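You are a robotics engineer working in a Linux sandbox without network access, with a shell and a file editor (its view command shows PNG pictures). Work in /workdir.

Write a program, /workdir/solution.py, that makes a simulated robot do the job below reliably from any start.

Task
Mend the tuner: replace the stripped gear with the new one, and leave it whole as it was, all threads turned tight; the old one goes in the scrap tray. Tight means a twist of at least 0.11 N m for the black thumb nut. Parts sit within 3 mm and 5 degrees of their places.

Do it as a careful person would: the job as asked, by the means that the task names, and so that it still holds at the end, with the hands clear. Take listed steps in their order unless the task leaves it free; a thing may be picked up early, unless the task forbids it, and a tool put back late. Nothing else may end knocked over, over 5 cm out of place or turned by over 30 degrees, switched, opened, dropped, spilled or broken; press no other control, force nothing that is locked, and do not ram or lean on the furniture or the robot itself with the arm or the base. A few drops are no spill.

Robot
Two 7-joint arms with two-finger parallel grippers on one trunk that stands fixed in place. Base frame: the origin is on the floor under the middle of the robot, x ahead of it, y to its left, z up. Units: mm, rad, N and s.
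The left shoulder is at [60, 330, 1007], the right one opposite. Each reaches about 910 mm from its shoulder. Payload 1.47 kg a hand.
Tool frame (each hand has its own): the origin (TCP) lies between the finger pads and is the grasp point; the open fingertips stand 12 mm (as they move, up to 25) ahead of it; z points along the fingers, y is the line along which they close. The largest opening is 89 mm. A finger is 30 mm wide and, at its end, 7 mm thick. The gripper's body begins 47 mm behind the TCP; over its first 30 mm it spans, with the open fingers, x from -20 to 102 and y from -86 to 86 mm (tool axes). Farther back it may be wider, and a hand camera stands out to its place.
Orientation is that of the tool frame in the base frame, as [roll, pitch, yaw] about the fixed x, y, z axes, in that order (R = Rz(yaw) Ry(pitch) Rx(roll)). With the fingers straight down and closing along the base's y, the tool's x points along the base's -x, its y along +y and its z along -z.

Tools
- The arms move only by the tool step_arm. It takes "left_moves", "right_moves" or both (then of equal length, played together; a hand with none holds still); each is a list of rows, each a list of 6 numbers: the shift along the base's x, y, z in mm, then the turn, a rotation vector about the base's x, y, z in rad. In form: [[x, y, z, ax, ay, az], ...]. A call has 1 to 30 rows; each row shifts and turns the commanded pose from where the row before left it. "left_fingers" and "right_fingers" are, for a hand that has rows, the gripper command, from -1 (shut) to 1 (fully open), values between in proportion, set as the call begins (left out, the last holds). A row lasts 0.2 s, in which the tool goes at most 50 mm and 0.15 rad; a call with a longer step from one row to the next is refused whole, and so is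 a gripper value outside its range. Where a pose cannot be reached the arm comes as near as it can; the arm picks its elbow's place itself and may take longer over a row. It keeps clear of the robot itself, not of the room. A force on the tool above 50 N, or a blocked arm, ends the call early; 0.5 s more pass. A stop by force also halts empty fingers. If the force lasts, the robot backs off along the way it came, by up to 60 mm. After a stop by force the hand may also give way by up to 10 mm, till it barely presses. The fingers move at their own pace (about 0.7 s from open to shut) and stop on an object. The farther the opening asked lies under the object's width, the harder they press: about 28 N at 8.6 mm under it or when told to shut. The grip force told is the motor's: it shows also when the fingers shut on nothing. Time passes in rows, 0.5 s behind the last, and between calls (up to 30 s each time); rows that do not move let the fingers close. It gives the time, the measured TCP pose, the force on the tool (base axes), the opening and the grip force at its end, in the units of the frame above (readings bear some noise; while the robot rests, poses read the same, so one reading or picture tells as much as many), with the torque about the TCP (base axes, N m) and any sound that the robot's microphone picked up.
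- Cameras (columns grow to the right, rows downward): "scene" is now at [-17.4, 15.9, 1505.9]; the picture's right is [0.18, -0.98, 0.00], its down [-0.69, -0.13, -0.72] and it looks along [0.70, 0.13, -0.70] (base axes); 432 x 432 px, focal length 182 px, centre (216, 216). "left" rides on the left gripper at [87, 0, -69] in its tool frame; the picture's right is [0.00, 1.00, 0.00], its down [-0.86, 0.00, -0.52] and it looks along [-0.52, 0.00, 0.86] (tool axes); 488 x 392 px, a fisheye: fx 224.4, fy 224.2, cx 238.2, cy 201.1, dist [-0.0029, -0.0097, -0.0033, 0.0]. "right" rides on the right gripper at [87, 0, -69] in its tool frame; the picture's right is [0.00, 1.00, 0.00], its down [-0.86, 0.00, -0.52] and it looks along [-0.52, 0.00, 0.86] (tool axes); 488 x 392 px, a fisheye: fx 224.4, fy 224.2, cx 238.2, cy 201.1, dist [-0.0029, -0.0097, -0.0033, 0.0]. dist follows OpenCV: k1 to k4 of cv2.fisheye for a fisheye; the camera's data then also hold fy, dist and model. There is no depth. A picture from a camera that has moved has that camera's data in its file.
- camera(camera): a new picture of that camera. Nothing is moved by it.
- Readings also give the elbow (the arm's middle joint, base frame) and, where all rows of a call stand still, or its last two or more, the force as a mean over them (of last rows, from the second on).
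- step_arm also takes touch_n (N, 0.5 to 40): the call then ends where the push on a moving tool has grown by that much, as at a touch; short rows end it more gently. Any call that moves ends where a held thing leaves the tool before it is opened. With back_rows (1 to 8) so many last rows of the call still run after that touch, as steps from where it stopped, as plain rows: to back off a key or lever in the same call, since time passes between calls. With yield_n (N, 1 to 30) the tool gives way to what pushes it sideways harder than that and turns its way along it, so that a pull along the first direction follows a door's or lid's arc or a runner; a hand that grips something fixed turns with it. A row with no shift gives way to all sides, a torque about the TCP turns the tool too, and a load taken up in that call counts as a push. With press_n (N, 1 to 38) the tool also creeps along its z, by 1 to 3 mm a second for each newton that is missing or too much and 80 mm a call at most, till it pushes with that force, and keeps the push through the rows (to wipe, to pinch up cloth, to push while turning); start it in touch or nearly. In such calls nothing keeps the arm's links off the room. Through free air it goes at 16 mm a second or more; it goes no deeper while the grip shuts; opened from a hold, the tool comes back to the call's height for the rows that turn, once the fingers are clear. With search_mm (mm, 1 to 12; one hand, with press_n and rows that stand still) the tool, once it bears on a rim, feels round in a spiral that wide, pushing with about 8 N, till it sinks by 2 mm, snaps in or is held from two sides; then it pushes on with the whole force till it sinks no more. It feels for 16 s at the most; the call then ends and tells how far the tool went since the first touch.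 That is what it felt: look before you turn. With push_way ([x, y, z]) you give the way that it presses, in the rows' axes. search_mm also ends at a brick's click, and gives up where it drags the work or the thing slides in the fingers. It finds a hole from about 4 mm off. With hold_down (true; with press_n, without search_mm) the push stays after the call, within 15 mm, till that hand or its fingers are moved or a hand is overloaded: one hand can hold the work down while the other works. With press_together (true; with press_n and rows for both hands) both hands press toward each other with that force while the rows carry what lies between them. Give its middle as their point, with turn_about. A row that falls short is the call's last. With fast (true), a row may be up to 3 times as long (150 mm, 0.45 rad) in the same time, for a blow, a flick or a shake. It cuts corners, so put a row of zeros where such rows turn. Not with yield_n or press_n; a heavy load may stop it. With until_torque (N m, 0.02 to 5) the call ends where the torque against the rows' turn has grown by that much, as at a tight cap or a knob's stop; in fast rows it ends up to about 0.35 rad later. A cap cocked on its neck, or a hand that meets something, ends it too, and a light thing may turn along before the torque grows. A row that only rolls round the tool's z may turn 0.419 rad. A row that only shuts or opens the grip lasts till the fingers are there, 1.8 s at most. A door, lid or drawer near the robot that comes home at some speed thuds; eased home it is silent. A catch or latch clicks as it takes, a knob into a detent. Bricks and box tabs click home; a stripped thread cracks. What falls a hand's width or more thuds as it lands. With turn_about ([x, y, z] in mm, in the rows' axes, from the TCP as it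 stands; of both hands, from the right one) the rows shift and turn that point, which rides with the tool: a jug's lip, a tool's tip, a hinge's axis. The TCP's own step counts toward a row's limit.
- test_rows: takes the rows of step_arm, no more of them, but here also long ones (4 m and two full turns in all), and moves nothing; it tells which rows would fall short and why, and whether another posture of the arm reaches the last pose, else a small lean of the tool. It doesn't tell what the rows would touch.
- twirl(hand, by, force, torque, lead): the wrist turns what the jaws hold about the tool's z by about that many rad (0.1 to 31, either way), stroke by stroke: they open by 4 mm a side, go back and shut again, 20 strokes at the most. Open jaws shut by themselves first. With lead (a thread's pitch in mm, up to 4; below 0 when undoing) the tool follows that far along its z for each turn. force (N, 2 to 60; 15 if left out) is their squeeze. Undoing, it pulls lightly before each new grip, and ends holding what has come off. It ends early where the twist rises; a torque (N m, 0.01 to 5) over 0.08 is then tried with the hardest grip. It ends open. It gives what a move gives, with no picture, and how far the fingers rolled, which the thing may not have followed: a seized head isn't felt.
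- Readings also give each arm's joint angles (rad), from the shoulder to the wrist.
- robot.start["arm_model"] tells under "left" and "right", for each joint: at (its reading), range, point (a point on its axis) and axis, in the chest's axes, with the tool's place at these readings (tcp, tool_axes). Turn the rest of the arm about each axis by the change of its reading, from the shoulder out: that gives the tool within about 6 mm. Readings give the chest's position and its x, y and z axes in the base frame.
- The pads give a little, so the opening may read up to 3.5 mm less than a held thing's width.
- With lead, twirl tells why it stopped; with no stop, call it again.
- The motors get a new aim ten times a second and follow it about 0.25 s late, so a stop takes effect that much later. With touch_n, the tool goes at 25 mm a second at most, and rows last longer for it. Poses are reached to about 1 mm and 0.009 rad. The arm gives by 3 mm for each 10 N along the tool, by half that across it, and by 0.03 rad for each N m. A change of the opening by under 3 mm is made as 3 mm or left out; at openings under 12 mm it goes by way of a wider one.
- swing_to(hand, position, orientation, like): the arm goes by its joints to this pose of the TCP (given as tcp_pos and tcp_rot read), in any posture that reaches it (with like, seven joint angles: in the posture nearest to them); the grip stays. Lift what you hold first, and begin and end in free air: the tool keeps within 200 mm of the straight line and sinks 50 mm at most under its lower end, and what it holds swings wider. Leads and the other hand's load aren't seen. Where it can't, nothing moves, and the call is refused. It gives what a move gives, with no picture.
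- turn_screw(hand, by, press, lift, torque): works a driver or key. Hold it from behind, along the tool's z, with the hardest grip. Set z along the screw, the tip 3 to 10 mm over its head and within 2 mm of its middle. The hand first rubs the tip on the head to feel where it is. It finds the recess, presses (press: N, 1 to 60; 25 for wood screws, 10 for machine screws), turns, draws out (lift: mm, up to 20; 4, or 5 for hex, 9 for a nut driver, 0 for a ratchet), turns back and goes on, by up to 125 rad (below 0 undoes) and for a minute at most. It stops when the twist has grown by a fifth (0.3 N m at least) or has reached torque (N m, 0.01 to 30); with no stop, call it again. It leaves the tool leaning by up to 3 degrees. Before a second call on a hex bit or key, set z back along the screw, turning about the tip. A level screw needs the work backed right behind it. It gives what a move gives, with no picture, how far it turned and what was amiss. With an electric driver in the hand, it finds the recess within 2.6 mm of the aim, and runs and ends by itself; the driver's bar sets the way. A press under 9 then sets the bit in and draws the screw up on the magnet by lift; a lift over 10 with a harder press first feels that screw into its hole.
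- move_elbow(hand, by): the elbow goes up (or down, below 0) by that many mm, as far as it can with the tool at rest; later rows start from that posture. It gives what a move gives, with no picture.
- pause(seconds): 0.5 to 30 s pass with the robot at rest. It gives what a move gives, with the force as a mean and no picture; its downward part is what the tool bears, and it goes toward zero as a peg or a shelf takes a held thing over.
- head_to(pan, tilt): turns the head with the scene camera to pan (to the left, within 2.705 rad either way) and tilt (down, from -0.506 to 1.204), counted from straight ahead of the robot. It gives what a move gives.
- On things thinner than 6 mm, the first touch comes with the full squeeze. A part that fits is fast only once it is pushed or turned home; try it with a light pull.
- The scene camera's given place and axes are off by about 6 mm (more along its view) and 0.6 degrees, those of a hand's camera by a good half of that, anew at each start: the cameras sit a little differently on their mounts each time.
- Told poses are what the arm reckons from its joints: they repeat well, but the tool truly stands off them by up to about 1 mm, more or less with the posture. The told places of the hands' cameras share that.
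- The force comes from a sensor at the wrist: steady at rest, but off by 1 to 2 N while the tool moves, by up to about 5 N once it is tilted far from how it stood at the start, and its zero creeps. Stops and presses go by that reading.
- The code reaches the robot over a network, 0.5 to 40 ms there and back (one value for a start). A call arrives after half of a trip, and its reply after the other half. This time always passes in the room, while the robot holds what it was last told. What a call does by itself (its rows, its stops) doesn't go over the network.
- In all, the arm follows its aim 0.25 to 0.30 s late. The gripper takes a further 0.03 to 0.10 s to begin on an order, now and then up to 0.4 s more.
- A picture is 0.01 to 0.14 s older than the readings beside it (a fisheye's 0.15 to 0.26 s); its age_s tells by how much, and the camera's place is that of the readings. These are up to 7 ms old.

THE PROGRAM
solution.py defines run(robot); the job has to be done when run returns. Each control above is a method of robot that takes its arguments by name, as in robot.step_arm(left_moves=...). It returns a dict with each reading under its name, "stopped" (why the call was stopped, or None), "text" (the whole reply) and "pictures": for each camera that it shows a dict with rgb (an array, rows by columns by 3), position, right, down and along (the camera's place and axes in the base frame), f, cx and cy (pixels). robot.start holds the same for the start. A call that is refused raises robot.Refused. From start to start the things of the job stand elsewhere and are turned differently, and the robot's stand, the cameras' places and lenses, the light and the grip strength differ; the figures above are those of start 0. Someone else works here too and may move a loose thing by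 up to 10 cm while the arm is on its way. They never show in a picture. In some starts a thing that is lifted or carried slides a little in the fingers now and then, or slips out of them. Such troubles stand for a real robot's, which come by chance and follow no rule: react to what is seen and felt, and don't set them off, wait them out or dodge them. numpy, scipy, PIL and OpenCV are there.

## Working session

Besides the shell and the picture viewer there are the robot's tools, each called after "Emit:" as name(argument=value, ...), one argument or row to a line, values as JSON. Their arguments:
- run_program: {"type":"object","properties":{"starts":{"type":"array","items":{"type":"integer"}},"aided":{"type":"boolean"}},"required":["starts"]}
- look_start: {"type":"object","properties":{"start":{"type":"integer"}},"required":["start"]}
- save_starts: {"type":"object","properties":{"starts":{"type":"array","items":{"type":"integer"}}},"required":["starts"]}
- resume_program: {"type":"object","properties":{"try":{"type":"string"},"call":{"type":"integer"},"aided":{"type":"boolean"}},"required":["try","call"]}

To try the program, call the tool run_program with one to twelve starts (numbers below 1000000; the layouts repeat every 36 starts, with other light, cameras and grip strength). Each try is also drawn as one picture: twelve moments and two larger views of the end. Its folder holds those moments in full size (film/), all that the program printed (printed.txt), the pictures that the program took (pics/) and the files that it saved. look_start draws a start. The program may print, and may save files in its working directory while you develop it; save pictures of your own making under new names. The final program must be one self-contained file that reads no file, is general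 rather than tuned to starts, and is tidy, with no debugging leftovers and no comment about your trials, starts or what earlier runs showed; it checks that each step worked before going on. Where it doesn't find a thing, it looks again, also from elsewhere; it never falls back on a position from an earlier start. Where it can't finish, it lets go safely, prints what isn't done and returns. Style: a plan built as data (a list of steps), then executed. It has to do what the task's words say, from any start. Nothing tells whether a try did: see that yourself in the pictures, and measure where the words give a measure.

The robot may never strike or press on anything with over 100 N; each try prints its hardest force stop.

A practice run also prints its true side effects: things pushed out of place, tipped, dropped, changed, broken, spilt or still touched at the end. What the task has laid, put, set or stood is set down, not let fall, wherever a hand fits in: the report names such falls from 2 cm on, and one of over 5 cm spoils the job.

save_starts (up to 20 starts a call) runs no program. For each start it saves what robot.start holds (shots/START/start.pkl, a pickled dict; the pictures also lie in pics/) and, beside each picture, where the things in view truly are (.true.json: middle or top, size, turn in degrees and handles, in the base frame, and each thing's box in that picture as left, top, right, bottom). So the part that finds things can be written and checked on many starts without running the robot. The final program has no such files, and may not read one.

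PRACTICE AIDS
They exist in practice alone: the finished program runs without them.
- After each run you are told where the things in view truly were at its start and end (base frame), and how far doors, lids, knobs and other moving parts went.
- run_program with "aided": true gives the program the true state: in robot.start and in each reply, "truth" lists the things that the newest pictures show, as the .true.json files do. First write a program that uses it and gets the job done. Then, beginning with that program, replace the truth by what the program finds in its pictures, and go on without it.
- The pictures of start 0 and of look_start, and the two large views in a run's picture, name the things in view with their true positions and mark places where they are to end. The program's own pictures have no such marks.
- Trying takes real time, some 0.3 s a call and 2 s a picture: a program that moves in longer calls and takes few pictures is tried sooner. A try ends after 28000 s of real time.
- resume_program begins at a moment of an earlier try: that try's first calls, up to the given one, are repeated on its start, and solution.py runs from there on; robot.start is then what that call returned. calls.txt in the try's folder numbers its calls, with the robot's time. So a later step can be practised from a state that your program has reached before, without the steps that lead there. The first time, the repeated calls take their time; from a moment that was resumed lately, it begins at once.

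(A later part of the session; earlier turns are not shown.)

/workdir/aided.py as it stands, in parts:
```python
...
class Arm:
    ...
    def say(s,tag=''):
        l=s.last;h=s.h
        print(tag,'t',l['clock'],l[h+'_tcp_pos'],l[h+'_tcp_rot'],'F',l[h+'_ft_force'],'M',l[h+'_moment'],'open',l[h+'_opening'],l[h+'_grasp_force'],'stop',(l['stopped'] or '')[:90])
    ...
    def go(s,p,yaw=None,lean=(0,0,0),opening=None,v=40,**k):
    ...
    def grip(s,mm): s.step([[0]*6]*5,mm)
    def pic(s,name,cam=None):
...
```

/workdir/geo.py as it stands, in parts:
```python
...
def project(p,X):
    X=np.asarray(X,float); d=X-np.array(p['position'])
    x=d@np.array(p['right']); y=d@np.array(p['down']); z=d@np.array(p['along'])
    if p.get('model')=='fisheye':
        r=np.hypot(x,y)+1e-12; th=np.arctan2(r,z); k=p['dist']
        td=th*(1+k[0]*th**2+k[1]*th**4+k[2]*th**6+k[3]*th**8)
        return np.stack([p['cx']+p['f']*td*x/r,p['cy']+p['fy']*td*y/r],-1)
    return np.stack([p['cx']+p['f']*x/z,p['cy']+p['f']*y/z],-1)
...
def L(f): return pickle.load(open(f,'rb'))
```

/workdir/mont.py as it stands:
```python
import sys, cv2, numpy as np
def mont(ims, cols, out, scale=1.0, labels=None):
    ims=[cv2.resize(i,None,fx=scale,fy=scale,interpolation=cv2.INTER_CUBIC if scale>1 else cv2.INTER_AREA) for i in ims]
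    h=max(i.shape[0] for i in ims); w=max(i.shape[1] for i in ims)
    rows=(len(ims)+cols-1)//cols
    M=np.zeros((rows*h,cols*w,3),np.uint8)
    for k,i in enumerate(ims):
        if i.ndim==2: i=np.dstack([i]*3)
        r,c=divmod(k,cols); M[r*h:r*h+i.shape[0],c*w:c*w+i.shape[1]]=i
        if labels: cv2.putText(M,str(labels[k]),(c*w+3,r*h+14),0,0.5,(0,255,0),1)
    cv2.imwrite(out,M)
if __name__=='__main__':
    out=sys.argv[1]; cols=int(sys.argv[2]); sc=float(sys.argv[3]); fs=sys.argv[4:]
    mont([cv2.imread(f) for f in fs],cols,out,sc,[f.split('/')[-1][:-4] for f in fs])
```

Emit:
run_program(
  starts=[1,2,4,6,8,12],
  aided=true,
)

```text
start 1: the program ran to its end; ended at 336 s after 105 calls; force stops 0; side effects: none; picture: runs/011_start1/film.png
truly, at the start (base frame, mm): new gear middle [566.0, -227.0, 865.0], turned 173.0 degrees; black thumb nut middle [566.0, -42.0, 914.0], turned -135.0 degrees; stripped gear middle [566.0, -42.0, 905.0], turned -135.0 degrees; scrap tray inside top [686.0, 102.0, 864.0], turned -134.0 degrees; open gear tuner middle [541.0, -30.0, 893.0], turned -135.0 degrees; maple chip middle [530.0, -332.0, 864.0], turned -158.0 degrees; drill chuck middle [721.0, -311.0, 1137.0], turned to 0.0 degrees (shut 0.0, open 360.0); drill quill middle [721.0, -311.0, 1210.0], slid to -0.0 (shut 0.0, open 60.0); drill feed lever middle [670.0, -373.0, 1306.0], turned to -0.0 degrees (shut 0.0, open 100.0); scrap tray middle [686.0, 102.0, 871.0], turned -134.0 degrees
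truly, at the end (base frame, mm): new gear middle [566.0, -43.0, 905.0], turned 41.0 degrees; black thumb nut middle [566.0, -43.0, 914.0], turned -39.0 degrees; stripped gear middle [684.0, 98.0, 869.0], turned -136.0 degrees; scrap tray inside top [686.0, 102.0, 864.0], turned -134.0 degrees; open gear tuner middle [542.0, -30.0, 893.0], turned -136.0 degrees; walnut chip middle [707.0, -120.0, 865.0], turned -146.0 degrees; scrap tray middle [686.0, 102.0, 871.0], turned -134.0 degrees; maple chip middle [767.0, -46.0, 865.0], turned -116.0 degrees; maple heel block middle [778.0, -99.0, 875.0], turned -135.0 degrees; maple chip middle [530.0, -332.0, 864.0], turned -158.0 degrees; drill chuck middle [721.0, -311.0, 1137.0], turned to 0.0 degrees (shut 0.0, open 360.0); drill quill middle [721.0, -311.0, 1210.0], slid to -0.0 (shut 0.0, open 60.0); walnut heel block middle [810.0, -173.0, 875.0], turned -135.0 degrees; mahogany brace middle [857.0, -58.0, 869.0], turned -135.0 degrees; drill feed lever middle [670.0, -373.0, 1306.0], turned to -0.0 degrees (shut 0.0, open 100.0); maple brace middle [893.0, -16.0, 869.0], turned -135.0 degrees
truly, parts that move: drill chuck turns from 0 (shut) to 360 (open) degrees: 0 at the start, 0 to 0 on the way, 0 at the end; drill quill slides from 0 (shut) to 60 (open) mm: -0 at the start, -0 to -0 on the way, -0 at the end; drill feed lever turns from 0 (shut) to 100 (open) degrees: -0 at the start, -0 to -0 on the way, -0 at the end; beige wood slides from 0 (shut) to 15 (open) mm: 0 at the start, 0 to 0 on the way, 0 at the end; beige wood slides from 0 (shut) to 4 (open) mm: 0 at the start, 0 to 0 on the way, 0 at the end; sander switch turns from -12 (shut) to 12 (open) degrees: -12 at the start, -12 to -12 on the way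, -12 at the end
, 864.0], 2.0, 180), ('strip', [684.0, 98.0, 869.0], -136.0, 0), ('new g', [566.0, -42.0, 905.0], 45.0, 0), ('scrap', [686.0, 102.0, 864.0], -134.0, None)] tcp [423.5, -61.8, 905.0] 40.0
   at_bla [('black', [424.0, -62.0, 864.0], 2.0, 180), ('strip', [684.0, 98.0, 869.0], -136.0, 0), ('new g', [566.0, -42.0, 905.0], 45.0, 0), ('scrap', [686.0, 102.0, 864.0], -134.0, None)] tcp [424.1, -61.5, 885.0] 40.0
   grip_bla [('black', [424.0, -62.0, 864.0], 2.0, 180), ('strip', [684.0, 98.0, 869.0], -136.0, 0), ('new g', [566.0, -42.0, 905.0], 45.0, 0), ('scrap', [686.0, 102.0, 864.0], -134.0, None)] tcp [424.0, -61.4, 885.1] 17.6
   up_bla [('black', [424.0, -62.0, 934.0], 2.0, 180), ('strip', [684.0, 98.0, 869.0], -136.0, 0), ('new g', [566.0, -42.0, 905.0], 45.0, 0), ('scrap', [686.0, 102.0, 864.0], -134.0, None)] tcp [424.1, -61.5, 955.3] 17.6
   nut_over [('black', [566.0, -43.0, 933.0], 2.0, 180), ('strip', [684.0, 98.0, 869.0], -136.0, 0), ('new g', [566.0, -42.0, 905.0], 45.0, 0), ('scrap', [686.0, 102.0, 864.0], -134.0, None)] tcp [565.6, -42.3, 954.2] 17.6
   nut_near [('black', [565.0, -42.0, 926.0], 2.0, 180), ('strip', [684.0, 98.0, 869.0], -136.0, 0), ('new g', [566.0, -42.0, 905.0], 45.0, 0), ('scrap', [686.0, 102.0, 864.0], -134.0, None)] tcp [565.2, -41.9, 947.4] 17.6
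down t 316.3 [565.0, -42.2, 936.2] [3.141, 0.0, 0.789] F [0.1, -0.1, -0.2] M [0.02, 0.0, 0.01] open 17.6 27.9 stop 
   nut_down [('black', [565.0, -42.0, 915.0], 2.0, 180), ('strip', [684.0, 98.0, 869.0], -136.0, 0), ('new g', [566.0, -43.0, 905.0], 45.0, 0), ('scrap', [686.0, 102.0, 864.0], -134.0, None)] tcp [565.0, -42.2, 936.2] 17.6
twirl t 328.6 [565.4, -42.5, 935.3] [-3.14, 0.0, 0.969] F [0.0, -0.1, 0.0] M [0.01, -0.01, 0.01] open 26.7 0.0 stop the twist at the wrist rose to the torque asked for
0.82
   tight [('black', [566.0, -43.0, 914.0], -39.0, 180), ('strip', [684.0, 98.0, 869.0], -136.0, 0), ('new g', [566.0, -43.0, 905.0], 41.0, 0), ('scrap', [686.0, 102.0, 864.0], -134.0, None)] tcp [565.4, -42.5, 935.3] 26.7
   top_end [('black', [566.0, -43.0, 914.0], -39.0, 180), ('strip', [684.0, 98.0, 869.0], -136.0, 0), ('new g', [566.0, -43.0, 905.0], 41.0, 0), ('scrap', [686.0, 102.0, 864.0], -134.0, None)] tcp [516.4, -91.8, 945.0] 88.8
   end [('black', [566.0, -43.0, 914.0], -39.0, 180), ('strip', [684.0, 98.0, 869.0], -136.0, 0), ('new g', [566.0, -43.0, 905.0], 41.0, 0), ('scrap', [686.0, 102.0, 864.0], -134.0, None)] tcp [513.3, -71.4, 1060.3] 88.8
real 376.3474774360657

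start 2: the program ran to its end; ended at 344 s after 100 calls; force stops 0; side effects: tn tuner tipped; tn tuner was pushed out of place; picture: runs/011_start2/film.png
truly, at the start (base frame, mm): new gear middle [495.0, -159.0, 865.0], turned 2.0 degrees; black thumb nut middle [601.0, -7.0, 914.0], turned -135.0 degrees; stripped gear middle [601.0, -7.0, 905.0], turned -135.0 degrees; scrap tray inside top [691.0, 100.0, 864.0], turned -103.0 degrees; open gear tuner middle [577.0, 5.0, 893.0], turned -135.0 degrees; maple chip middle [566.0, -297.0, 864.0], turned -158.0 degrees; drill chuck middle [757.0, -276.0, 1137.0], turned to 0.0 degrees (shut 0.0, open 360.0); scrap tray middle [691.0, 100.0, 871.0], turned -103.0 degrees; drill feed lever middle [705.0, -338.0, 1306.0], turned to -0.0 degrees (shut 0.0, open 100.0)
truly, at the end (base frame, mm): new gear middle [588.0, 17.0, 899.0], turned -149.0 degrees; scrap tray inside top [700.0, 41.0, 864.0], turned -138.0 degrees; open gear tuner middle [611.0, -135.0, 885.0], turned 152.0 degrees; scrap tray middle [700.0, 41.0, 871.0], turned -138.0 degrees; walnut chip middle [742.0, -85.0, 865.0], turned -146.0 degrees; maple chip middle [803.0, -11.0, 865.0], turned -116.0 degrees; maple heel block middle [813.0, -64.0, 875.0], turned -135.0 degrees; drill switch middle [717.0, -236.0, 1249.0], turned to -12.0 degrees (shut -12.0, open 12.0); drill chuck middle [757.0, -276.0, 1137.0], turned to 0.0 degrees (shut 0.0, open 360.0); maple chip middle [566.0, -297.0, 864.0], turned -158.0 degrees; walnut heel block middle [845.0, -138.0, 875.0], turned -135.0 degrees; drill quill middle [757.0, -276.0, 1210.0], slid to -0.0 (shut 0.0, open 60.0); mahogany brace middle [893.0, -23.0, 869.0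], turned -135.0 degrees; maple brace middle [928.0, 19.0, 869.0], turned -135.0 degrees; drill feed lever middle [705.0, -338.0, 1306.0], turned to -0.0 degrees (shut 0.0, open 100.0)
truly, parts that move: drill chuck turns from 0 (shut) to 360 (open) degrees: 0 at the start, 0 to 0 on the way, 0 at the end; drill feed lever turns from 0 (shut) to 100 (open) degrees: -0 at the start, -0 to -0 on the way, -0 at the end; drill switch turns from -12 (shut) to 12 (open) degrees: -12 at the start, -12 to -12 on the way, -12 at the end; drill quill slides from 0 (shut) to 60 (open) mm: -0 at the start, -0 to -0 on the way, -0 at the end; beige wood slides from 0 (shut) to 15 (open) mm: 0 at the start, 0 to 0 on the way, 0 at the end; beige wood slides from 0 (shut) to 4 (open) mm: 0 at the start, 0 to 0 on the way, 0 at the end; sander switch turns from -12 (shut) to 12 (open) degrees: -12 at the start, -12 to -12 on the way, -12 at the end; beige wood slides from 0 (shut) to 12 (open) mm: 0 at the start, 0 to 0 on the way, 0 at the end
 tcp [694.7, 123.2, 908.8] 49.9
   grip_bla [('black', [685.0, 131.0, 904.0], 41.0, 42), ('strip', [685.0, 123.0, 895.0], 70.0, 42), ('new g', [603.0, -7.0, 899.0], -135.0, 0), ('scrap', [691.0, 101.0, 864.0], -103.0, None)] tcp [694.6, 123.2, 908.7] 49.9
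   STOP stopped in row 5 (left hand): the held thing left the tool; the commanded pose is now the measured one
   up_bla [('black', [678.0, 137.0, 910.0], 62.0, 26), ('strip', [676.0, 132.0, 898.0], 75.0, 26), ('new g', [603.0, -7.0, 899.0], -135.0, 0), ('scrap', [686.0, 108.0, 864.0], -107.0, None)] tcp [681.4, 135.5, 923.4] 25.9
   nut_over [('black', [602.0, -7.0, 933.0], 66.0, 44), ('strip', [608.0, 0.0, 923.0], 104.0, 44), ('new g', [604.0, -27.0, 899.0], -149.0, 0), ('scrap', [700.0, 41.0, 864.0], -138.0, None)] tcp [601.0, -7.1, 956.3] 17.3
   SHORT [-0.365 -1.245  8.6  ]
   nut_near [('black', [602.0, -8.0, 932.0], 67.0, 45), ('strip', [608.0, -1.0, 923.0], 105.0, 45), ('new g', [604.0, -27.0, 899.0], -149.0, 0), ('scrap', [700.0, 41.0, 864.0], -138.0, None)] tcp [600.7, -8.3, 955.6] 17.3
   STOP stopped in row 5 (left hand): the force on the tool changed by as much as was asked; the commanded pose now lies on the row's line, as far along as th
down t 311.8 [600.6, -8.0, 955.6] [-3.14, -0.005, 0.785] F [0.2, -0.5, 1.0] M [0.05, -0.07, -0.01] open 17.3 28.0 stop stopped in row 5 (left hand): the force on the tool changed by as much as was asked; the c
   nut_down [('black', [601.0, -7.0, 932.0], 66.0, 45), ('strip', [608.0, 0.0, 923.0], 105.0, 45), ('new g', [604.0, -27.0, 899.0], -149.0, 0), ('scrap', [700.0, 41.0, 864.0], -138.0, None)] tcp [600.6, -8.0, 955.6] 17.3
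twirl t 332.6 [607.3, -8.4, 957.7] [3.138, 0.004, -0.436] F [0.2, -0.5, 0.2] M [0.05, 0.02, 0.0] open 0.0 22.4 stop the grip shut on nothing
4.363
   tight [('black', [627.0, -20.0, 928.0], -125.0, 53), ('strip', [616.0, -19.0, 920.0], -93.0, 53), ('new g', [588.0, 17.0, 899.0], -149.0, 0), ('scrap', [700.0, 41.0, 864.0], -138.0, None)] tcp [607.3, -8.4, 957.7] 0.0
   top_end [('black', [636.0, -115.0, 866.0], -156.0, 164), ('strip', [634.0, -116.0, 875.0], 152.0, 164), ('new g', [588.0, 17.0, 899.0], -149.0, 0), ('scrap', [700.0, 41.0, 864.0], -138.0, None)] tcp [551.4, -56.2, 944.3] 88.8
   end [('black', [637.0, -115.0, 866.0], -156.0, 164), ('strip', [634.0, -116.0, 875.0], 152.0, 164), ('new g', [588.0, 17.0, 899.0], -149.0, 0), ('scrap', [700.0, 41.0, 864.0], -138.0, None)] tcp [551.6, 24.4, 1061.3] 88.8
real 385.13219952583313

start 4: the program ran to its end; ended at 474 s after 105 calls; force stops 0; side effects: none; picture: runs/011_start4/film.png
truly, at the start (base frame, mm): new gear middle [407.0, -124.0, 865.0], turned 77.0 degrees; black thumb nut middle [530.0, -78.0, 914.0], turned -135.0 degrees; stripped gear middle [530.0, -78.0, 905.0], turned -135.0 degrees; scrap tray inside top [600.0, 57.0, 864.0], turned -131.0 degrees; open gear tuner middle [506.0, -66.0, 893.0], turned -135.0 degrees; drill switch middle [646.0, -307.0, 1249.0], turned to -12.0 degrees (shut -12.0, open 12.0); maple chip middle [495.0, -368.0, 864.0], turned -158.0 degrees; drill chuck middle [686.0, -346.0, 1137.0], turned to 0.0 degrees (shut 0.0, open 360.0); drill quill middle [686.0, -346.0, 1210.0], slid to -0.0 (shut 0.0, open 60.0); drill feed lever middle [634.0, -409.0, 1306.0], turned to -0.0 degrees (shut 0.0, open 100.0); walnut chip middle [672.0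, -155.0, 865.0], turned -146.0 degrees; scrap tray middle [600.0, 57.0, 871.0], turned -131.0 degrees
truly, at the end (base frame, mm): new gear middle [530.0, -78.0, 905.0], turned -44.0 degrees; black thumb nut middle [531.0, -78.0, 914.0], turned -154.0 degrees; stripped gear middle [597.0, 55.0, 869.0], turned -131.0 degrees; scrap tray inside top [600.0, 57.0, 864.0], turned -131.0 degrees; open gear tuner middle [506.0, -67.0, 893.0], turned -134.0 degrees; walnut chip middle [672.0, -155.0, 865.0], turned -146.0 degrees; scrap tray middle [600.0, 57.0, 871.0], turned -131.0 degrees; maple chip middle [732.0, -81.0, 865.0], turned -116.0 degrees; drill switch middle [646.0, -307.0, 1249.0], turned to -12.0 degrees (shut -12.0, open 12.0); maple heel block middle [742.0, -134.0, 875.0], turned -135.0 degrees; maple chip middle [495.0, -368.0, 864.0], turned -158.0 degrees; drill chuck middle [686.0, -346.0, 1137.0], turned to 0.0 degrees (shut 0.0, open 360.0); drill quill middle [686.0, -346.0, 1210.0], slid to -0.0 (shut 0.0, open 60.0); walnut heel block middle [774.0, -208.0, 875.0], turned -135.0 degrees; mahogany brace middle [822.0, -94.0, 869.0], turned -135.0 degrees; drill feed lever middle [634.0, -409.0, 1306.0], turned to -0.0 degrees (shut 0.0, open 100.0)
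truly, parts that move: drill switch turns from -12 (shut) to 12 (open) degrees: -12 at the start, -12 to -12 on the way, -12 at the end; drill chuck turns from 0 (shut) to 360 (open) degrees: 0 at the start, 0 to 0 on the way, 0 at the end; drill quill slides from 0 (shut) to 60 (open) mm: -0 at the start, -0 to -0 on the way, -0 at the end; drill feed lever turns from 0 (shut) to 100 (open) degrees: -0 at the start, -0 to -0 on the way, -0 at the end; beige wood slides from 0 (shut) to 15 (open) mm: 0 at the start, 0 to 0 on the way, 0 at the end; beige wood slides from 0 (shut) to 4 (open) mm: 0 at the start, 0 to 0 on the way, 0 at the end; sander switch turns from -12 (shut) to 12 (open) degrees: -12 at the start, -12 to -12 on the way, -12 at the end
 [530.0, -78.0, 905.0], -45.0, 0), ('scrap', [600.0, 57.0, 864.0], -131.0, None)] tcp [493.7, -169.9, 885.4] 17.7
   up_bla [('black', [494.0, -170.0, 934.0], -151.0, 0), ('strip', [597.0, 55.0, 869.0], -131.0, 0), ('new g', [530.0, -78.0, 905.0], -45.0, 0), ('scrap', [600.0, 57.0, 864.0], -131.0, None)] tcp [494.3, -170.3, 955.4] 17.7
   nut_over [('black', [530.0, -77.0, 934.0], -151.0, 0), ('strip', [597.0, 55.0, 869.0], -131.0, 0), ('new g', [530.0, -78.0, 905.0], -45.0, 0), ('scrap', [600.0, 57.0, 864.0], -131.0, None)] tcp [530.2, -77.5, 955.3] 17.7
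   nut_near [('black', [531.0, -77.0, 926.0], -151.0, 0), ('strip', [597.0, 55.0, 869.0], -131.0, 0), ('new g', [530.0, -78.0, 905.0], -45.0, 0), ('scrap', [600.0, 57.0, 864.0], -131.0, None)] tcp [530.8, -78.0, 947.0] 17.7
   STOP stopped in row 18 (right hand): the force on the tool changed by as much as was asked; the commanded pose now lies on the row's line, as far along as 
down t 312.2 [530.8, -77.9, 940.2] [-3.141, 0.0, 0.784] F [-0.2, 0.5, -0.2] M [-0.05, -0.06, 0.0] open 17.7 27.1 stop stopped in row 18 (right hand): the force on the tool changed by as much as was asked; the
   nut_down [('black', [530.0, -78.0, 919.0], -151.0, 0), ('strip', [597.0, 55.0, 869.0], -131.0, 0), ('new g', [530.0, -78.0, 905.0], -45.0, 0), ('scrap', [600.0, 57.0, 864.0], -131.0, None)] tcp [530.8, -77.9, 940.2] 17.7
twirl t 360.9 [530.9, -78.5, 939.4] [3.135, -0.007, 0.749] F [-0.2, 0.6, -0.3] M [-0.08, -0.04, 0.0] open 27.5 0.0 stop 
12.601
twirl t 410.1 [531.1, -78.6, 938.7] [3.141, 0.012, 0.705] F [-0.5, 0.0, -0.4] M [-0.01, -0.08, 0.0] open 27.5 0.1 stop 
12.601
twirl t 466.7 [531.0, -78.5, 938.1] [3.142, 0.005, 0.668] F [-0.4, 0.2, -0.1] M [-0.03, -0.07, 0.0] open 27.5 0.0 stop the twist at the wrist rose to the torque asked for
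12.392
   tight [('black', [531.0, -78.0, 914.0], -154.0, 0), ('strip', [597.0, 55.0, 869.0], -131.0, 0), ('new g', [530.0, -78.0, 905.0], -44.0, 0), ('scrap', [600.0, 57.0, 864.0], -131.0, None)] tcp [531.0, -78.5, 938.1] 27.5
   top_end [('black', [531.0, -78.0, 914.0], -154.0, 0), ('strip', [597.0, 55.0, 869.0], -131.0, 0), ('new g', [530.0, -78.0, 905.0], -44.0, 0), ('scrap', [600.0, 57.0, 864.0], -131.0, None)] tcp [480.7, -126.9, 944.3] 88.7
   end [('black', [531.0, -78.0, 914.0], -154.0, 0), ('strip', [597.0, 55.0, 869.0], -131.0, 0), ('new g', [530.0, -78.0, 905.0], -44.0, 0), ('scrap', [600.0, 57.0, 864.0], -131.0, None)] tcp [477.3, -106.7, 1060.0] 88.7
real 514.7768511772156

start 6: the program ran to its end; ended at 479 s after 111 calls; force stops 0; side effects: none; picture: runs/011_start6/film.png
truly, at the start (base frame, mm): new gear middle [622.0, -17.0, 865.0], turned 145.0 degrees; black thumb nut middle [495.0, -42.0, 914.0], turned -135.0 degrees; stripped gear middle [495.0, -42.0, 905.0], turned -135.0 degrees; scrap tray inside top [373.0, -134.0, 864.0], turned 86.0 degrees; scrap tray middle [373.0, -134.0, 871.0], turned 86.0 degrees; open gear tuner middle [471.0, -30.0, 893.0], turned -135.0 degrees; maple chip middle [460.0, -332.0, 864.0], turned -158.0 degrees; drill chuck middle [651.0, -311.0, 1137.0], turned to 0.0 degrees (shut 0.0, open 360.0); drill quill middle [651.0, -311.0, 1210.0], slid to -0.0 (shut 0.0, open 60.0); drill feed lever middle [599.0, -373.0, 1306.0], turned to -0.0 degrees (shut 0.0, open 100.0); walnut chip middle [636.0, -120.0, 865.0], turned -146.0 degrees
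truly, at the end (base frame, mm): new gear middle [495.0, -43.0, 905.0], turned 46.0 degrees; black thumb nut middle [495.0, -43.0, 914.0], turned -163.0 degrees; stripped gear middle [373.0, -137.0, 869.0], turned -93.0 degrees; scrap tray inside top [373.0, -134.0, 864.0], turned 86.0 degrees; open gear tuner middle [471.0, -31.0, 893.0], turned -134.0 degrees; scrap tray middle [373.0, -134.0, 871.0], turned 86.0 degrees; walnut chip middle [636.0, -120.0, 865.0], turned -146.0 degrees; maple chip middle [697.0, -46.0, 865.0], turned -116.0 degrees; drill chuck middle [651.0, -311.0, 1137.0], turned to 0.0 degrees (shut 0.0, open 360.0); maple heel block middle [707.0, -99.0, 875.0], turned -135.0 degrees; maple chip middle [460.0, -332.0, 864.0], turned -158.0 degrees; drill quill middle [651.0, -311.0, 1210.0], slid to -0.0 (shut 0.0, open 60.0); walnut heel block middle [739.0, -173.0, 875.0], turned -135.0 degrees; mahogany brace middle [787.0, -58.0, 869.0], turned -135.0 degrees; drill feed lever middle [599.0, -373.0, 1306.0], turned to -0.0 degrees (shut 0.0, open 100.0); maple brace middle [822.0, -16.0, 869.0], turned -135.0 degrees
truly, parts that move: drill chuck turns from 0 (shut) to 360 (open) degrees: 0 at the start, 0 to 0 on the way, 0 at the end; drill quill slides from 0 (shut) to 60 (open) mm: -0 at the start, -0 to -0 on the way, -0 at the end; drill feed lever turns from 0 (shut) to 100 (open) degrees: -0 at the start, -0 to -0 on the way, -0 at the end; beige wood slides from 0 (shut) to 15 (open) mm: 0 at the start, 0 to 0 on the way, 0 at the end; beige wood slides from 0 (shut) to 4 (open) mm: 0 at the start, 0 to 0 on the way, 0 at the end; sander switch turns from -12 (shut) to 12 (open) degrees: -12 at the start, -12 to -12 on the way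, -12 at the end; beige wood slides from 0 (shut) to 12 (open) mm: 0 at the start, 0 to 0 on the way, 0 at the end
85.9] 17.9
   up_bla [('black', [449.0, 45.0, 933.0], -161.0, 0), ('strip', [373.0, -137.0, 869.0], -93.0, 0), ('new g', [495.0, -42.0, 905.0], 46.0, 0), ('scrap', [373.0, -134.0, 864.0], 86.0, None)] tcp [449.0, 45.1, 955.0] 17.9
   nut_over [('black', [495.0, -43.0, 933.0], -161.0, 0), ('strip', [373.0, -137.0, 869.0], -93.0, 0), ('new g', [495.0, -42.0, 905.0], 46.0, 0), ('scrap', [373.0, -134.0, 864.0], 86.0, None)] tcp [494.9, -42.3, 955.2] 17.9
   nut_near [('black', [495.0, -43.0, 925.0], -161.0, 0), ('strip', [373.0, -137.0, 869.0], -93.0, 0), ('new g', [495.0, -42.0, 905.0], 46.0, 0), ('scrap', [373.0, -134.0, 864.0], 86.0, None)] tcp [494.9, -42.4, 947.0] 17.9
   STOP stopped in row 18 (right hand): the force on the tool changed by as much as was asked; the commanded pose now lies on the row's line, as far along as 
down t 312.9 [494.8, -42.4, 940.7] [-3.141, 0.0, 0.78] F [0.9, 0.3, 0.4] M [-0.02, 0.1, 0.0] open 17.9 25.0 stop stopped in row 18 (right hand): the force on the tool changed by as much as was asked; the
   nut_down [('black', [495.0, -43.0, 919.0], -160.0, 0), ('strip', [373.0, -137.0, 869.0], -93.0, 0), ('new g', [495.0, -43.0, 905.0], 46.0, 0), ('scrap', [373.0, -134.0, 864.0], 86.0, None)] tcp [494.8, -42.4, 940.7] 17.9
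twirl t 360.9 [494.6, -42.8, 940.2] [-3.138, 0.01, 0.74] F [0.3, 0.0, 0.2] M [0.0, 0.04, 0.0] open 27.7 0.1 stop 
12.601
twirl t 409.8 [494.2, -41.7, 939.0] [3.138, -0.003, 0.705] F [0.8, -0.3, 0.1] M [0.04, 0.11, -0.01] open 27.7 0.0 stop 
12.601
twirl t 458.8 [495.7, -42.6, 937.0] [-3.126, 0.002, 0.66] F [0.7, -0.1, 0.1] M [0.01, 0.09, 0.0] open 27.7 0.1 stop 
12.601
twirl t 471.2 [494.4, -42.6, 936.9] [-3.138, 0.002, 0.461] F [0.8, -0.1, 0.1] M [0.02, 0.11, 0.0] open 27.7 0.0 stop the twist at the wrist rose to the torque asked for
0.017
   tight [('black', [495.0, -43.0, 914.0], -163.0, 0), ('strip', [373.0, -137.0, 869.0], -93.0, 0), ('new g', [495.0, -43.0, 905.0], 46.0, 0), ('scrap', [373.0, -134.0, 864.0], 86.0, None)] tcp [494.4, -42.6, 936.9] 27.7
   top_end [('black', [495.0, -43.0, 914.0], -163.0, 0), ('strip', [373.0, -137.0, 869.0], -93.0, 0), ('new g', [495.0, -43.0, 905.0], 46.0, 0), ('scrap', [373.0, -134.0, 864.0], 86.0, None)] tcp [445.0, -92.0, 944.7] 88.5
   end [('black', [495.0, -43.0, 914.0], -163.0, 0), ('strip', [373.0, -137.0, 869.0], -93.0, 0), ('new g', [495.0, -43.0, 905.0], 46.0, 0), ('scrap', [373.0, -134.0, 864.0], 86.0, None)] tcp [445.4, -76.0, 1060.0] 88.5
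real 525.8082921504974

start 8: the program ran to its end; ended at 275 s after 54 calls; force stops 0; side effects: none; picture: runs/011_start8/film.png
truly, at the start (base frame, mm): new gear middle [720.0, -92.0, 865.0], turned -125.0 degrees; black thumb nut middle [636.0, -42.0, 914.0], turned -135.0 degrees; stripped gear middle [636.0, -42.0, 905.0], turned -135.0 degrees; scrap tray inside top [521.0, -187.0, 864.0], turned 56.0 degrees; scrap tray middle [521.0, -187.0, 871.0], turned 56.0 degrees; open gear tuner middle [612.0, -30.0, 893.0], turned -135.0 degrees; drill switch middle [752.0, -271.0, 1249.0], turned to -12.0 degrees (shut -12.0, open 12.0); maple chip middle [601.0, -332.0, 864.0], turned -158.0 degrees
truly, at the end (base frame, mm): new gear middle [720.0, -92.0, 865.0], turned -125.0 degrees; black thumb nut middle [644.0, -178.0, 864.0], turned -152.0 degrees; stripped gear middle [519.0, -191.0, 869.0], turned -122.0 degrees; scrap tray inside top [521.0, -187.0, 864.0], turned 56.0 degrees; open gear tuner middle [612.0, -31.0, 893.0], turned -134.0 degrees; scrap tray middle [521.0, -187.0, 871.0], turned 56.0 degrees; walnut chip middle [778.0, -120.0, 865.0], turned -146.0 degrees; maple chip middle [601.0, -332.0, 864.0], turned -158.0 degrees; maple chip middle [838.0, -46.0, 865.0], turned -116.0 degrees; maple heel block middle [849.0, -99.0, 875.0], turned -135.0 degrees; walnut heel block middle [880.0, -173.0, 875.0], turned -135.0 degrees; drill chuck middle [792.0, -311.0, 1137.0], turned to 0.0 degrees (shut 0.0, open 360.0); mahogany brace middle [928.0, -58.0, 869.0], turned -135.0 degrees; drill switch middle [752.0, -271.0, 1249.0], turned to -12.0 degrees (shut -12.0, open 12.0); maple brace middle [963.0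, -16.0, 869.0], turned -135.0 degrees
truly, parts that move: drill switch turns from -12 (shut) to 12 (open) degrees: -12 at the start, -12 to -12 on the way, -12 at the end; drill chuck turns from 0 (shut) to 360 (open) degrees: 0 at the start, 0 to 0 on the way, 0 at the end; drill feed lever turns from 0 (shut) to 100 (open) degrees: -0 at the start, -0 to -0 on the way, -0 at the end; beige wood slides from 0 (shut) to 15 (open) mm: 0 at the start, 0 to 0 on the way, 0 at the end; beige wood slides from 0 (shut) to 4 (open) mm: 0 at the start, 0 to 0 on the way, 0 at the end
1.0, -187.0, 864.0], 56.0, None)] tcp [643.7, -177.1, 886.3] 35.6
   nut_left [('black', [644.0, -178.0, 864.0], -152.0, 0), ('strip', [637.0, -43.0, 905.0], -134.0, 0), ('new g', [720.0, -92.0, 865.0], -125.0, 0), ('scrap', [521.0, -187.0, 864.0], 56.0, None)] tcp [643.6, -177.0, 955.5] 35.6
   top_old [('black', [644.0, -178.0, 864.0], -152.0, 0), ('strip', [637.0, -43.0, 905.0], -134.0, 0), ('new g', [720.0, -92.0, 865.0], -125.0, 0), ('scrap', [521.0, -187.0, 864.0], 56.0, None)] tcp [587.0, -91.0, 945.1] 88.9
   old_grip [('black', [644.0, -178.0, 864.0], -152.0, 0), ('strip', [637.0, -43.0, 905.0], -133.0, 0), ('new g', [720.0, -92.0, 865.0], -125.0, 0), ('scrap', [521.0, -187.0, 864.0], 56.0, None)] tcp [639.2, -39.3, 925.8] 27.6
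   old_up [('black', [644.0, -178.0, 864.0], -152.0, 0), ('strip', [637.0, -43.0, 935.0], -133.0, 0), ('new g', [720.0, -92.0, 865.0], -125.0, 0), ('scrap', [521.0, -187.0, 864.0], 56.0, None)] tcp [639.3, -39.6, 955.4] 27.6
   over_tray [('black', [644.0, -178.0, 864.0], -152.0, 0), ('strip', [519.0, -191.0, 929.0], -122.0, 0), ('new g', [720.0, -92.0, 865.0], -125.0, 0), ('scrap', [521.0, -187.0, 864.0], 56.0, None)] tcp [521.0, -187.5, 949.5] 27.6
   in_tray [('black', [644.0, -178.0, 864.0], -152.0, 0), ('strip', [519.0, -191.0, 879.0], -122.0, 0), ('new g', [720.0, -92.0, 865.0], -125.0, 0), ('scrap', [521.0, -187.0, 864.0], 56.0, None)] tcp [520.9, -187.4, 900.0] 27.6
   STOP stopped in row 15 (right hand): the force on the tool changed by as much as was asked; the commanded pose now lies on the row's line, as far along as 
set t 270.4 [520.9, -187.2, 889.5] [-3.141, 0.002, 0.974] F [0.1, 0.1, 0.1] M [-0.02, 0.0, -0.01] open 27.6 28.4 stop stopped in row 15 (right hand): the force on the tool changed by as much as was asked; the
   old_set [('black', [644.0, -178.0, 864.0], -152.0, 0), ('strip', [519.0, -191.0, 869.0], -122.0, 0), ('new g', [720.0, -92.0, 865.0], -125.0, 0), ('scrap', [521.0, -187.0, 864.0], 56.0, None)] tcp [520.9, -187.2, 889.5] 38.0
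   old_left [('black', [644.0, -178.0, 864.0], -152.0, 0), ('strip', [519.0, -191.0, 869.0], -122.0, 0), ('new g', [720.0, -92.0, 865.0], -125.0, 0), ('scrap', [521.0, -187.0, 864.0], 56.0, None)] tcp [520.5, -186.7, 948.9] 38.0
   top_bare [('black', [644.0, -178.0, 864.0], -152.0, 0), ('strip', [519.0, -191.0, 869.0], -122.0, 0), ('new g', [720.0, -92.0, 865.0], -125.0, 0), ('scrap', [521.0, -187.0, 864.0], 56.0, None)] tcp [587.2, -92.1, 955.2] 88.9
too far new gear

start 12: the program ran to its end; ended at 302 s after 103 calls; force stops 0; side effects: tn tuner tipped; tn tuner was pushed out of place; picture: runs/011_start12/film.png
truly, at the start (base frame, mm): new gear middle [488.0, -181.0, 865.0], turned -61.0 degrees; black thumb nut middle [566.0, -113.0, 914.0], turned -135.0 degrees; stripped gear middle [566.0, -113.0, 905.0], turned -135.0 degrees; scrap tray inside top [686.0, -14.0, 864.0], turned -128.0 degrees; drill switch middle [682.0, -342.0, 1249.0], turned to -12.0 degrees (shut -12.0, open 12.0); open gear tuner middle [541.0, -101.0, 893.0], turned -135.0 degrees; drill feed lever middle [670.0, -444.0, 1306.0], turned to -0.0 degrees (shut 0.0, open 100.0); drill chuck middle [721.0, -382.0, 1137.0], turned to 0.0 degrees (shut 0.0, open 360.0); maple chip middle [530.0, -403.0, 864.0], turned -158.0 degrees
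truly, at the end (base frame, mm): new gear middle [563.0, -111.0, 899.0], turned -138.0 degrees; black thumb nut middle [638.0, -136.0, 897.0], turned 159.0 degrees; stripped gear middle [631.0, -142.0, 888.0], turned 42.0 degrees; scrap tray inside top [676.0, 3.0, 864.0], turned -127.0 degrees; open gear tuner middle [646.0, -163.0, 875.0], turned 42.0 degrees; walnut chip middle [713.0, -191.0, 865.0], turned -137.0 degrees; scrap tray middle [676.0, 3.0, 871.0], turned -127.0 degrees; maple chip middle [767.0, -117.0, 865.0], turned -116.0 degrees; maple heel block middle [778.0, -170.0, 875.0], turned -135.0 degrees; maple chip middle [530.0, -403.0, 864.0], turned -158.0 degrees; drill chuck middle [721.0, -382.0, 1137.0], turned to 0.0 degrees (shut 0.0, open 360.0); walnut heel block middle [810.0, -244.0, 875.0], turned -135.0 degrees; mahogany brace middle [857.0, -129.0, 869.0], turned -135.0 degrees; drill feed lever middle [670.0, -444.0, 1306.0], turned to -0.0 degrees (shut 0.0, open 100.0); maple brace middle [893.0, -86.0, 869.0], turned -135.0 degrees
truly, parts that move: drill switch turns from -12 (shut) to 12 (open) degrees: -12 at the start, -12 to -12 on the way, -12 at the end; drill feed lever turns from 0 (shut) to 100 (open) degrees: -0 at the start, -0 to -0 on the way, -0 at the end; drill chuck turns from 0 (shut) to 360 (open) degrees: 0 at the start, 0 to 0 on the way, 0 at the end; beige wood slides from 0 (shut) to 15 (open) mm: 0 at the start, 0 to 0 on the way, 0 at the end; beige wood slides from 0 (shut) to 4 (open) mm: 0 at the start, 0 to 0 on the way, 0 at the end
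 [566.0, -113.0, 899.0], -126.0, 0), ('scrap', [676.0, 3.0, 864.0], -127.0, None)] tcp [625.4, -68.3, 902.3] 38.2
   grip_bla [('black', [629.0, -66.0, 897.0], -22.0, 47), ('strip', [636.0, -60.0, 888.0], -139.0, 47), ('new g', [566.0, -113.0, 899.0], -126.0, 0), ('scrap', [676.0, 3.0, 864.0], -127.0, None)] tcp [625.5, -68.3, 902.4] 38.2
   SHORT [ -3.9  -1.5 -17.1]
   up_bla [('black', [621.0, -70.0, 933.0], -21.0, 45), ('strip', [628.0, -63.0, 923.0], -138.0, 45), ('new g', [566.0, -113.0, 899.0], -126.0, 0), ('scrap', [676.0, 3.0, 864.0], -127.0, None)] tcp [618.1, -71.5, 937.9] 38.2
   nut_over [('black', [569.0, -112.0, 949.0], -21.0, 46), ('strip', [576.0, -105.0, 940.0], -138.0, 46), ('new g', [566.0, -113.0, 899.0], -126.0, 0), ('scrap', [676.0, 3.0, 864.0], -127.0, None)] tcp [566.4, -113.4, 954.6] 38.2
   nut_near [('black', [569.0, -112.0, 942.0], -21.0, 46), ('strip', [576.0, -105.0, 933.0], -139.0, 46), ('new g', [566.0, -113.0, 899.0], -126.0, 0), ('scrap', [676.0, 3.0, 864.0], -127.0, None)] tcp [565.8, -113.1, 947.7] 38.2
   STOP stopped in row 7 (right hand): the force on the tool changed by as much as was asked; the commanded pose now lies on the row's line, as far along as t
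down t 273.9 [565.9, -113.2, 946.1] [3.14, 0.003, 0.782] F [-0.3, -0.5, 0.1] M [0.05, -0.08, 0.0] open 38.2 24.4 stop stopped in row 7 (right hand): the force on the tool changed by as much as was asked; the 
   nut_down [('black', [569.0, -111.0, 941.0], -21.0, 46), ('strip', [576.0, -105.0, 931.0], -139.0, 46), ('new g', [566.0, -113.0, 899.0], -126.0, 0), ('scrap', [676.0, 3.0, 864.0], -127.0, None)] tcp [565.9, -113.2, 946.1] 38.2
twirl t 295.0 [566.0, -112.6, 943.2] [3.138, 0.0, 0.78] F [-0.2, -0.5, 0.2] M [0.07, -0.02, 0.01] open 0.0 20.3 stop the grip shut on nothing
3.142
   tight [('black', [638.0, -136.0, 897.0], 159.0, 47), ('strip', [631.0, -142.0, 888.0], 42.0, 47), ('new g', [563.0, -111.0, 899.0], -138.0, 0), ('scrap', [676.0, 3.0, 864.0], -127.0, None)] tcp [566.0, -112.6, 943.2] 0.0
   top_end [('black', [638.0, -136.0, 897.0], 159.0, 47), ('strip', [631.0, -142.0, 888.0], 42.0, 47), ('new g', [563.0, -111.0, 899.0], -138.0, 0), ('scrap', [676.0, 3.0, 864.0], -127.0, None)] tcp [516.1, -162.3, 944.8] 88.9
   end [('black', [638.0, -136.0, 897.0], 159.0, 47), ('strip', [631.0, -142.0, 888.0], 42.0, 47), ('new g', [563.0, -111.0, 899.0], -138.0, 0), ('scrap', [676.0, 3.0, 864.0], -127.0, None)] tcp [510.8, -136.7, 1060.4] 88.9
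real 339.58059883117676
```

```bash
cd /workdir; cat > show.sh <<'E'
#!/bin/bash
sed -e "s/, ('scrap'[^)]*)//; s/\.0\([],]\)/\1/g; s/[(']//g; s/)//g; s/stopped in row//; s/the force on the tool changed.*/touch/; s/; the commanded.*//" $1/printed.txt
E
chmod +x show.sh; for s in 2 12; do echo == $s; ./show.sh runs/011_start$s | sed -n '9,22p' | cut -c1-190; done; echo == 1;  ./show.sh runs/011_start1 | sed -n '9,32p' | cut -c1-170 | sed 's/, strip.*tcp/ tcp/'
```

```text
== 2
   top [black, [601, -7, 914], -135, 0, strip, [601, -7, 905], -135, 0, new g, [495, -159, 865], 2, 0] tcp [552.1, -56.3, 944.7] 88.8
   over [black, [601, -7, 914], -135, 0, strip, [601, -7, 905], -135, 0, new g, [495, -159, 865], 2, 0] tcp [601.1, -7.1, 954.4] 32.0
   at_nut [black, [601, -7, 914], -135, 0, strip, [601, -7, 905], -135, 0, new g, [495, -159, 865], 2, 0] tcp [601.3, -6.9, 935.7] 32.0
twirl t 95.6 [600.5, -6.8, 940.7] [3.135, 0.002, 0.82] F [0, -0.2, 0.2] M [0.04, 0.01, -0.01] open 27.5 0.1 stop 
turned 12.601
twirl t 161.3 [600.9, -6.7, 942.6] [-3.138, 0.011, 0.852] F [-0.1, 0, -0.1] M [0.02, -0.01, -0.01] open 27.5 0.0 stop 
turned 25.202
twirl t 230.2 [601, -6.8, 947.9] [-3.138, 0.014, 0.885] F [-0.1, 0, -1.3] M [0.02, -0.02, -0.01] open 17.6 28.1 stop it has come off its thread and is still held
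turned 37.803000000000004
   nut_off [black, [601, -7, 923], -151, 0, strip, [601, -7, 910], -134, 0, new g, [495, -159, 865], 2, 0] tcp [601, -6.8, 947.9] 17.6
   nut_up [black, [601, -7, 931], -151, 1, strip, [601, -6, 918], -133, 1, new g, [495, -159, 865], 2, 0] tcp [600.7, -6.9, 956.1] 17.6
   STOP  4 left hand: the held thing left the tool
   nut_carried [black, [601, -6, 922], -150, 0, strip, [601, -6, 908], -127, 0, new g, [495, -159, 865], 2, 0] tcp [537.6, -70.6, 954.9] 0.0
   nut_low [black, [601, -6, 922], -150, 0, strip, [601, -6, 908], -127, 0, new g, [495, -159, 865], 2, 0] tcp [537.4, -70.5, 892.2] 0.0
== 12
   top [black, [566, -113, 914], -135, 0, strip, [566, -113, 905], -135, 0, new g, [488, -181, 865], -61, 0] tcp [516.3, -163.2, 944.6] 88.9
   over [black, [566, -113, 914], -135, 0, strip, [566, -113, 905], -135, 0, new g, [488, -181, 865], -61, 0] tcp [565.6, -113.2, 954.4] 32.0
   at_nut [black, [566, -113, 914], -135, 0, strip, [566, -113, 905], -135, 0, new g, [488, -181, 865], -61, 0] tcp [565.5, -113, 935.8] 32.0
twirl t 92.2 [566, -112.1, 939.3] [-3.14, 0.005, 0.794] F [-0.2, -0.3, -0.1] M [0.03, -0.04, -0.01] open 27.7 0.0 stop 
turned 12.601
twirl t 157.3 [565.6, -112.9, 940.9] [-3.14, -0.005, 0.826] F [-0.2, -0.2, -0.2] M [0.01, -0.02, -0.01] open 27.7 0.0 stop 
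turned 25.202
twirl t 194.9 [565.8, -112.8, 945] [-3.142, 0.002, -3.016] F [-0.3, -0.3, -1.6] M [0.04, -0.06, 0] open 17.3 26.0 stop it has come off its thread and is still held
turned 33.929
   nut_off [black, [566, -113, 923], -8, 0, strip, [566, -113, 910], -134, 0, new g, [488, -181, 865], -61, 0] tcp [565.8, -112.8, 945] 17.3
   STOP  3 right hand: the held thing left the tool
   nut_up [black, [566, -113, 918], -8, 0, strip, [566, -113, 905], -134, 0, new g, [488, -181, 865], -61, 0] tcp [565.4, -112.9, 955.8] 0.0
   nut_carried [black, [566, -113, 918], -8, 0, strip, [566, -113, 905], -134, 0, new g, [488, -181, 865], -61, 0] tcp [552.2, -226.7, 955.5] 0.0
   nut_low [black, [566, -113, 918], -8, 0, strip, [566, -113, 905], -134, 0, new g, [488, -181, 865], -61, 0] tcp [551.5, -226.7, 891.8] 0.0
== 1
   top [black, [566, -42, 914], -135, 0 tcp [516.2, -92.4, 944.4] 88.8
   over [black, [566, -42, 914], -135, 0 tcp [565.7, -42.6, 954.8] 32.1
   at_nut [black, [566, -42, 914], -135, 0 tcp [565.8, -42.5, 935.7] 32.1
twirl t 90.6 [565.1, -41.9, 938] [-3.135, 0.009, 0.799] F [-0.1, 0.1, 0.2] M [-0.02, -0.01, 0] open 27.6 0.2 stop 
turned 12.601
twirl t 155.4 [565.2, -42.4, 940.6] [-3.131, 0, 0.827] F [-0.5, 0.1, 0.2] M [-0.02, -0.08, 0.01] open 27.6 0.0 stop 
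turned 25.202
twirl t 220.2 [565.5, -41.4, 945] [-3.136, 0.011, 0.857] F [0, 0, 0] M [0, -0.01, 0] open 27.6 0.0 stop 
turned 37.803000000000004
twirl t 230.2 [565.3, -41.5, 946.8] [3.141, 0.008, -2.454] F [0, 0.1, -0.3] M [-0.02, -0.01, 0.01] open 17.2 27.6 stop it has come off its thread and is still held
turned 40.77
   nut_off [black, [565, -43, 924], 24, 1 tcp [565.3, -41.5, 946.8] 17.2
   nut_up [black, [565, -43, 932], 24, 1 tcp [565.4, -41.8, 954] 17.2
   STOP  19 right hand: the held thing left the tool
   nut_carried [] tcp [514.7, -92.1, 954.2] 0.0
   nut_low [] tcp [502.3, -106.3, 892.3] 0.0
   STOP  3 right hand: touch
set t 238.7 [502.5, -106.2, 892.2] [-3.14, -0.002, 0.787] F [-0.3, 0, 0.5] M [-0.02, -0.02, 0.01] open 0.0 22.5 stop  3 right hand: touch
   nut_set [black, [501, -109, 864], 7, 180 tcp [502.5, -106.2, 892.2] 36.0
   nut_left [black, [501, -109, 864], 7, 180 tcp [501.6, -105.8, 955.5] 36.0
   top_old [black, [501, -109, 864], 7, 180 tcp [516, -92.2, 944.6] 88.3
   old_grip [black, [501, -109, 864], 7, 180 tcp [568.7, -39.2, 925.7] 27.6
   old_up [black, [501, -109, 864], 7, 180 tcp [568.3, -39.9, 955.2] 27.6
   over_tray [black, [501, -109, 864], 7, 180 tcp [678.4, 96.7, 946.8] 27.6
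```

```bash
cd /workdir; grep -n twirl runs/011_start1/calls.txt | tail -2; ls runs/011_start1/*.pkl | tr '\n' ' ' | sed 's/runs\/011_start1\///g'; python3 -c "
from mont import *
from geo import *
import glob
ims=[];lab=[]
for s in (1,4):
  for k in ['near_bla','at_bla','nut_near','nut_down','tight','top_end']:
    f=glob.glob(f'runs/011_start{s}/*_{k}.pkl')[-1]; d=L(f); p=d['pic']
    c=project(p,d['known']['black thumb nut']['centre']).astype(int)
    ims.append(p['rgb'][c[1]-40:c[1]+40,c[0]-40:c[0]+40,::-1].copy()); lab.append(k)
mont(ims,6,'v/a.png',3.3,lab)
"
cat aided.py | sed '/^def run/,$d' > solution.py; cat >> solution.py <<'E'
NAMES=('black thumb nut','new gear','open gear tuner')
def run(robot):
    a=Arm(robot,'right'); stud=np.array([565.7,-42.6,0])
    a.go(stud+936*UP); a.grip(0); a.say('grip'); a.pic('a')
    a.go(stud+940*UP,v=1); a.say('pull'); a.pic('a')
    a.go(stud+936*UP,v=1); a.say('back'); a.pic('a')
    for k in range(6):
        a.go(stud+936*UP,a.yaw+0.05); a.say('ccw')
    a.pic('a')
    a.go(stud+936.5*UP,a.yaw+3); a.say('ccw'); a.pic('a')
    a.go(stud+941*UP,v=1); a.say('pull'); a.pic('a')
E
```

```text
23:23 230.2 s twirl
99:99 328.6 s twirl
01_survey.pkl 02_scene.pkl 03_cal0.pkl 04_cal1.pkl 05_cal2.pkl 06_top.pkl 07_over.pkl 08_at_nut.pkl 09_nut_off.pkl 10_nut_up.pkl 11_nut_carried.pkl 12_nut_low.pkl 13_nut_set.pkl 14_nut_left.pkl 15_top_old.pkl 16_old_grip.pkl 17_old_up.pkl 18_over_tray.pkl 19_in_tray.pkl 20_old_set.pkl 21_old_left.pkl 22_top_bare.pkl 23_far_new.pkl 24_near_new.pkl 25_at_new.pkl 26_grip_new.pkl 27_up_new.pkl 28_gear_over.pkl 29_gear_near.pkl 30_gear_down.pkl 31_gear_search.pkl 32_gear_left.pkl 33_top_new.pkl 34_far_bla.pkl 35_near_bla.pkl 36_far_bla.pkl 37_near_bla.pkl 38_at_bla.pkl 39_grip_bla.pkl 40_up_bla.pkl 41_nut_over.pkl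 42_nut_near.pkl 43_nut_down.pkl 44_tight.pkl 45_top_end.pkl 46_end.pkl 
```

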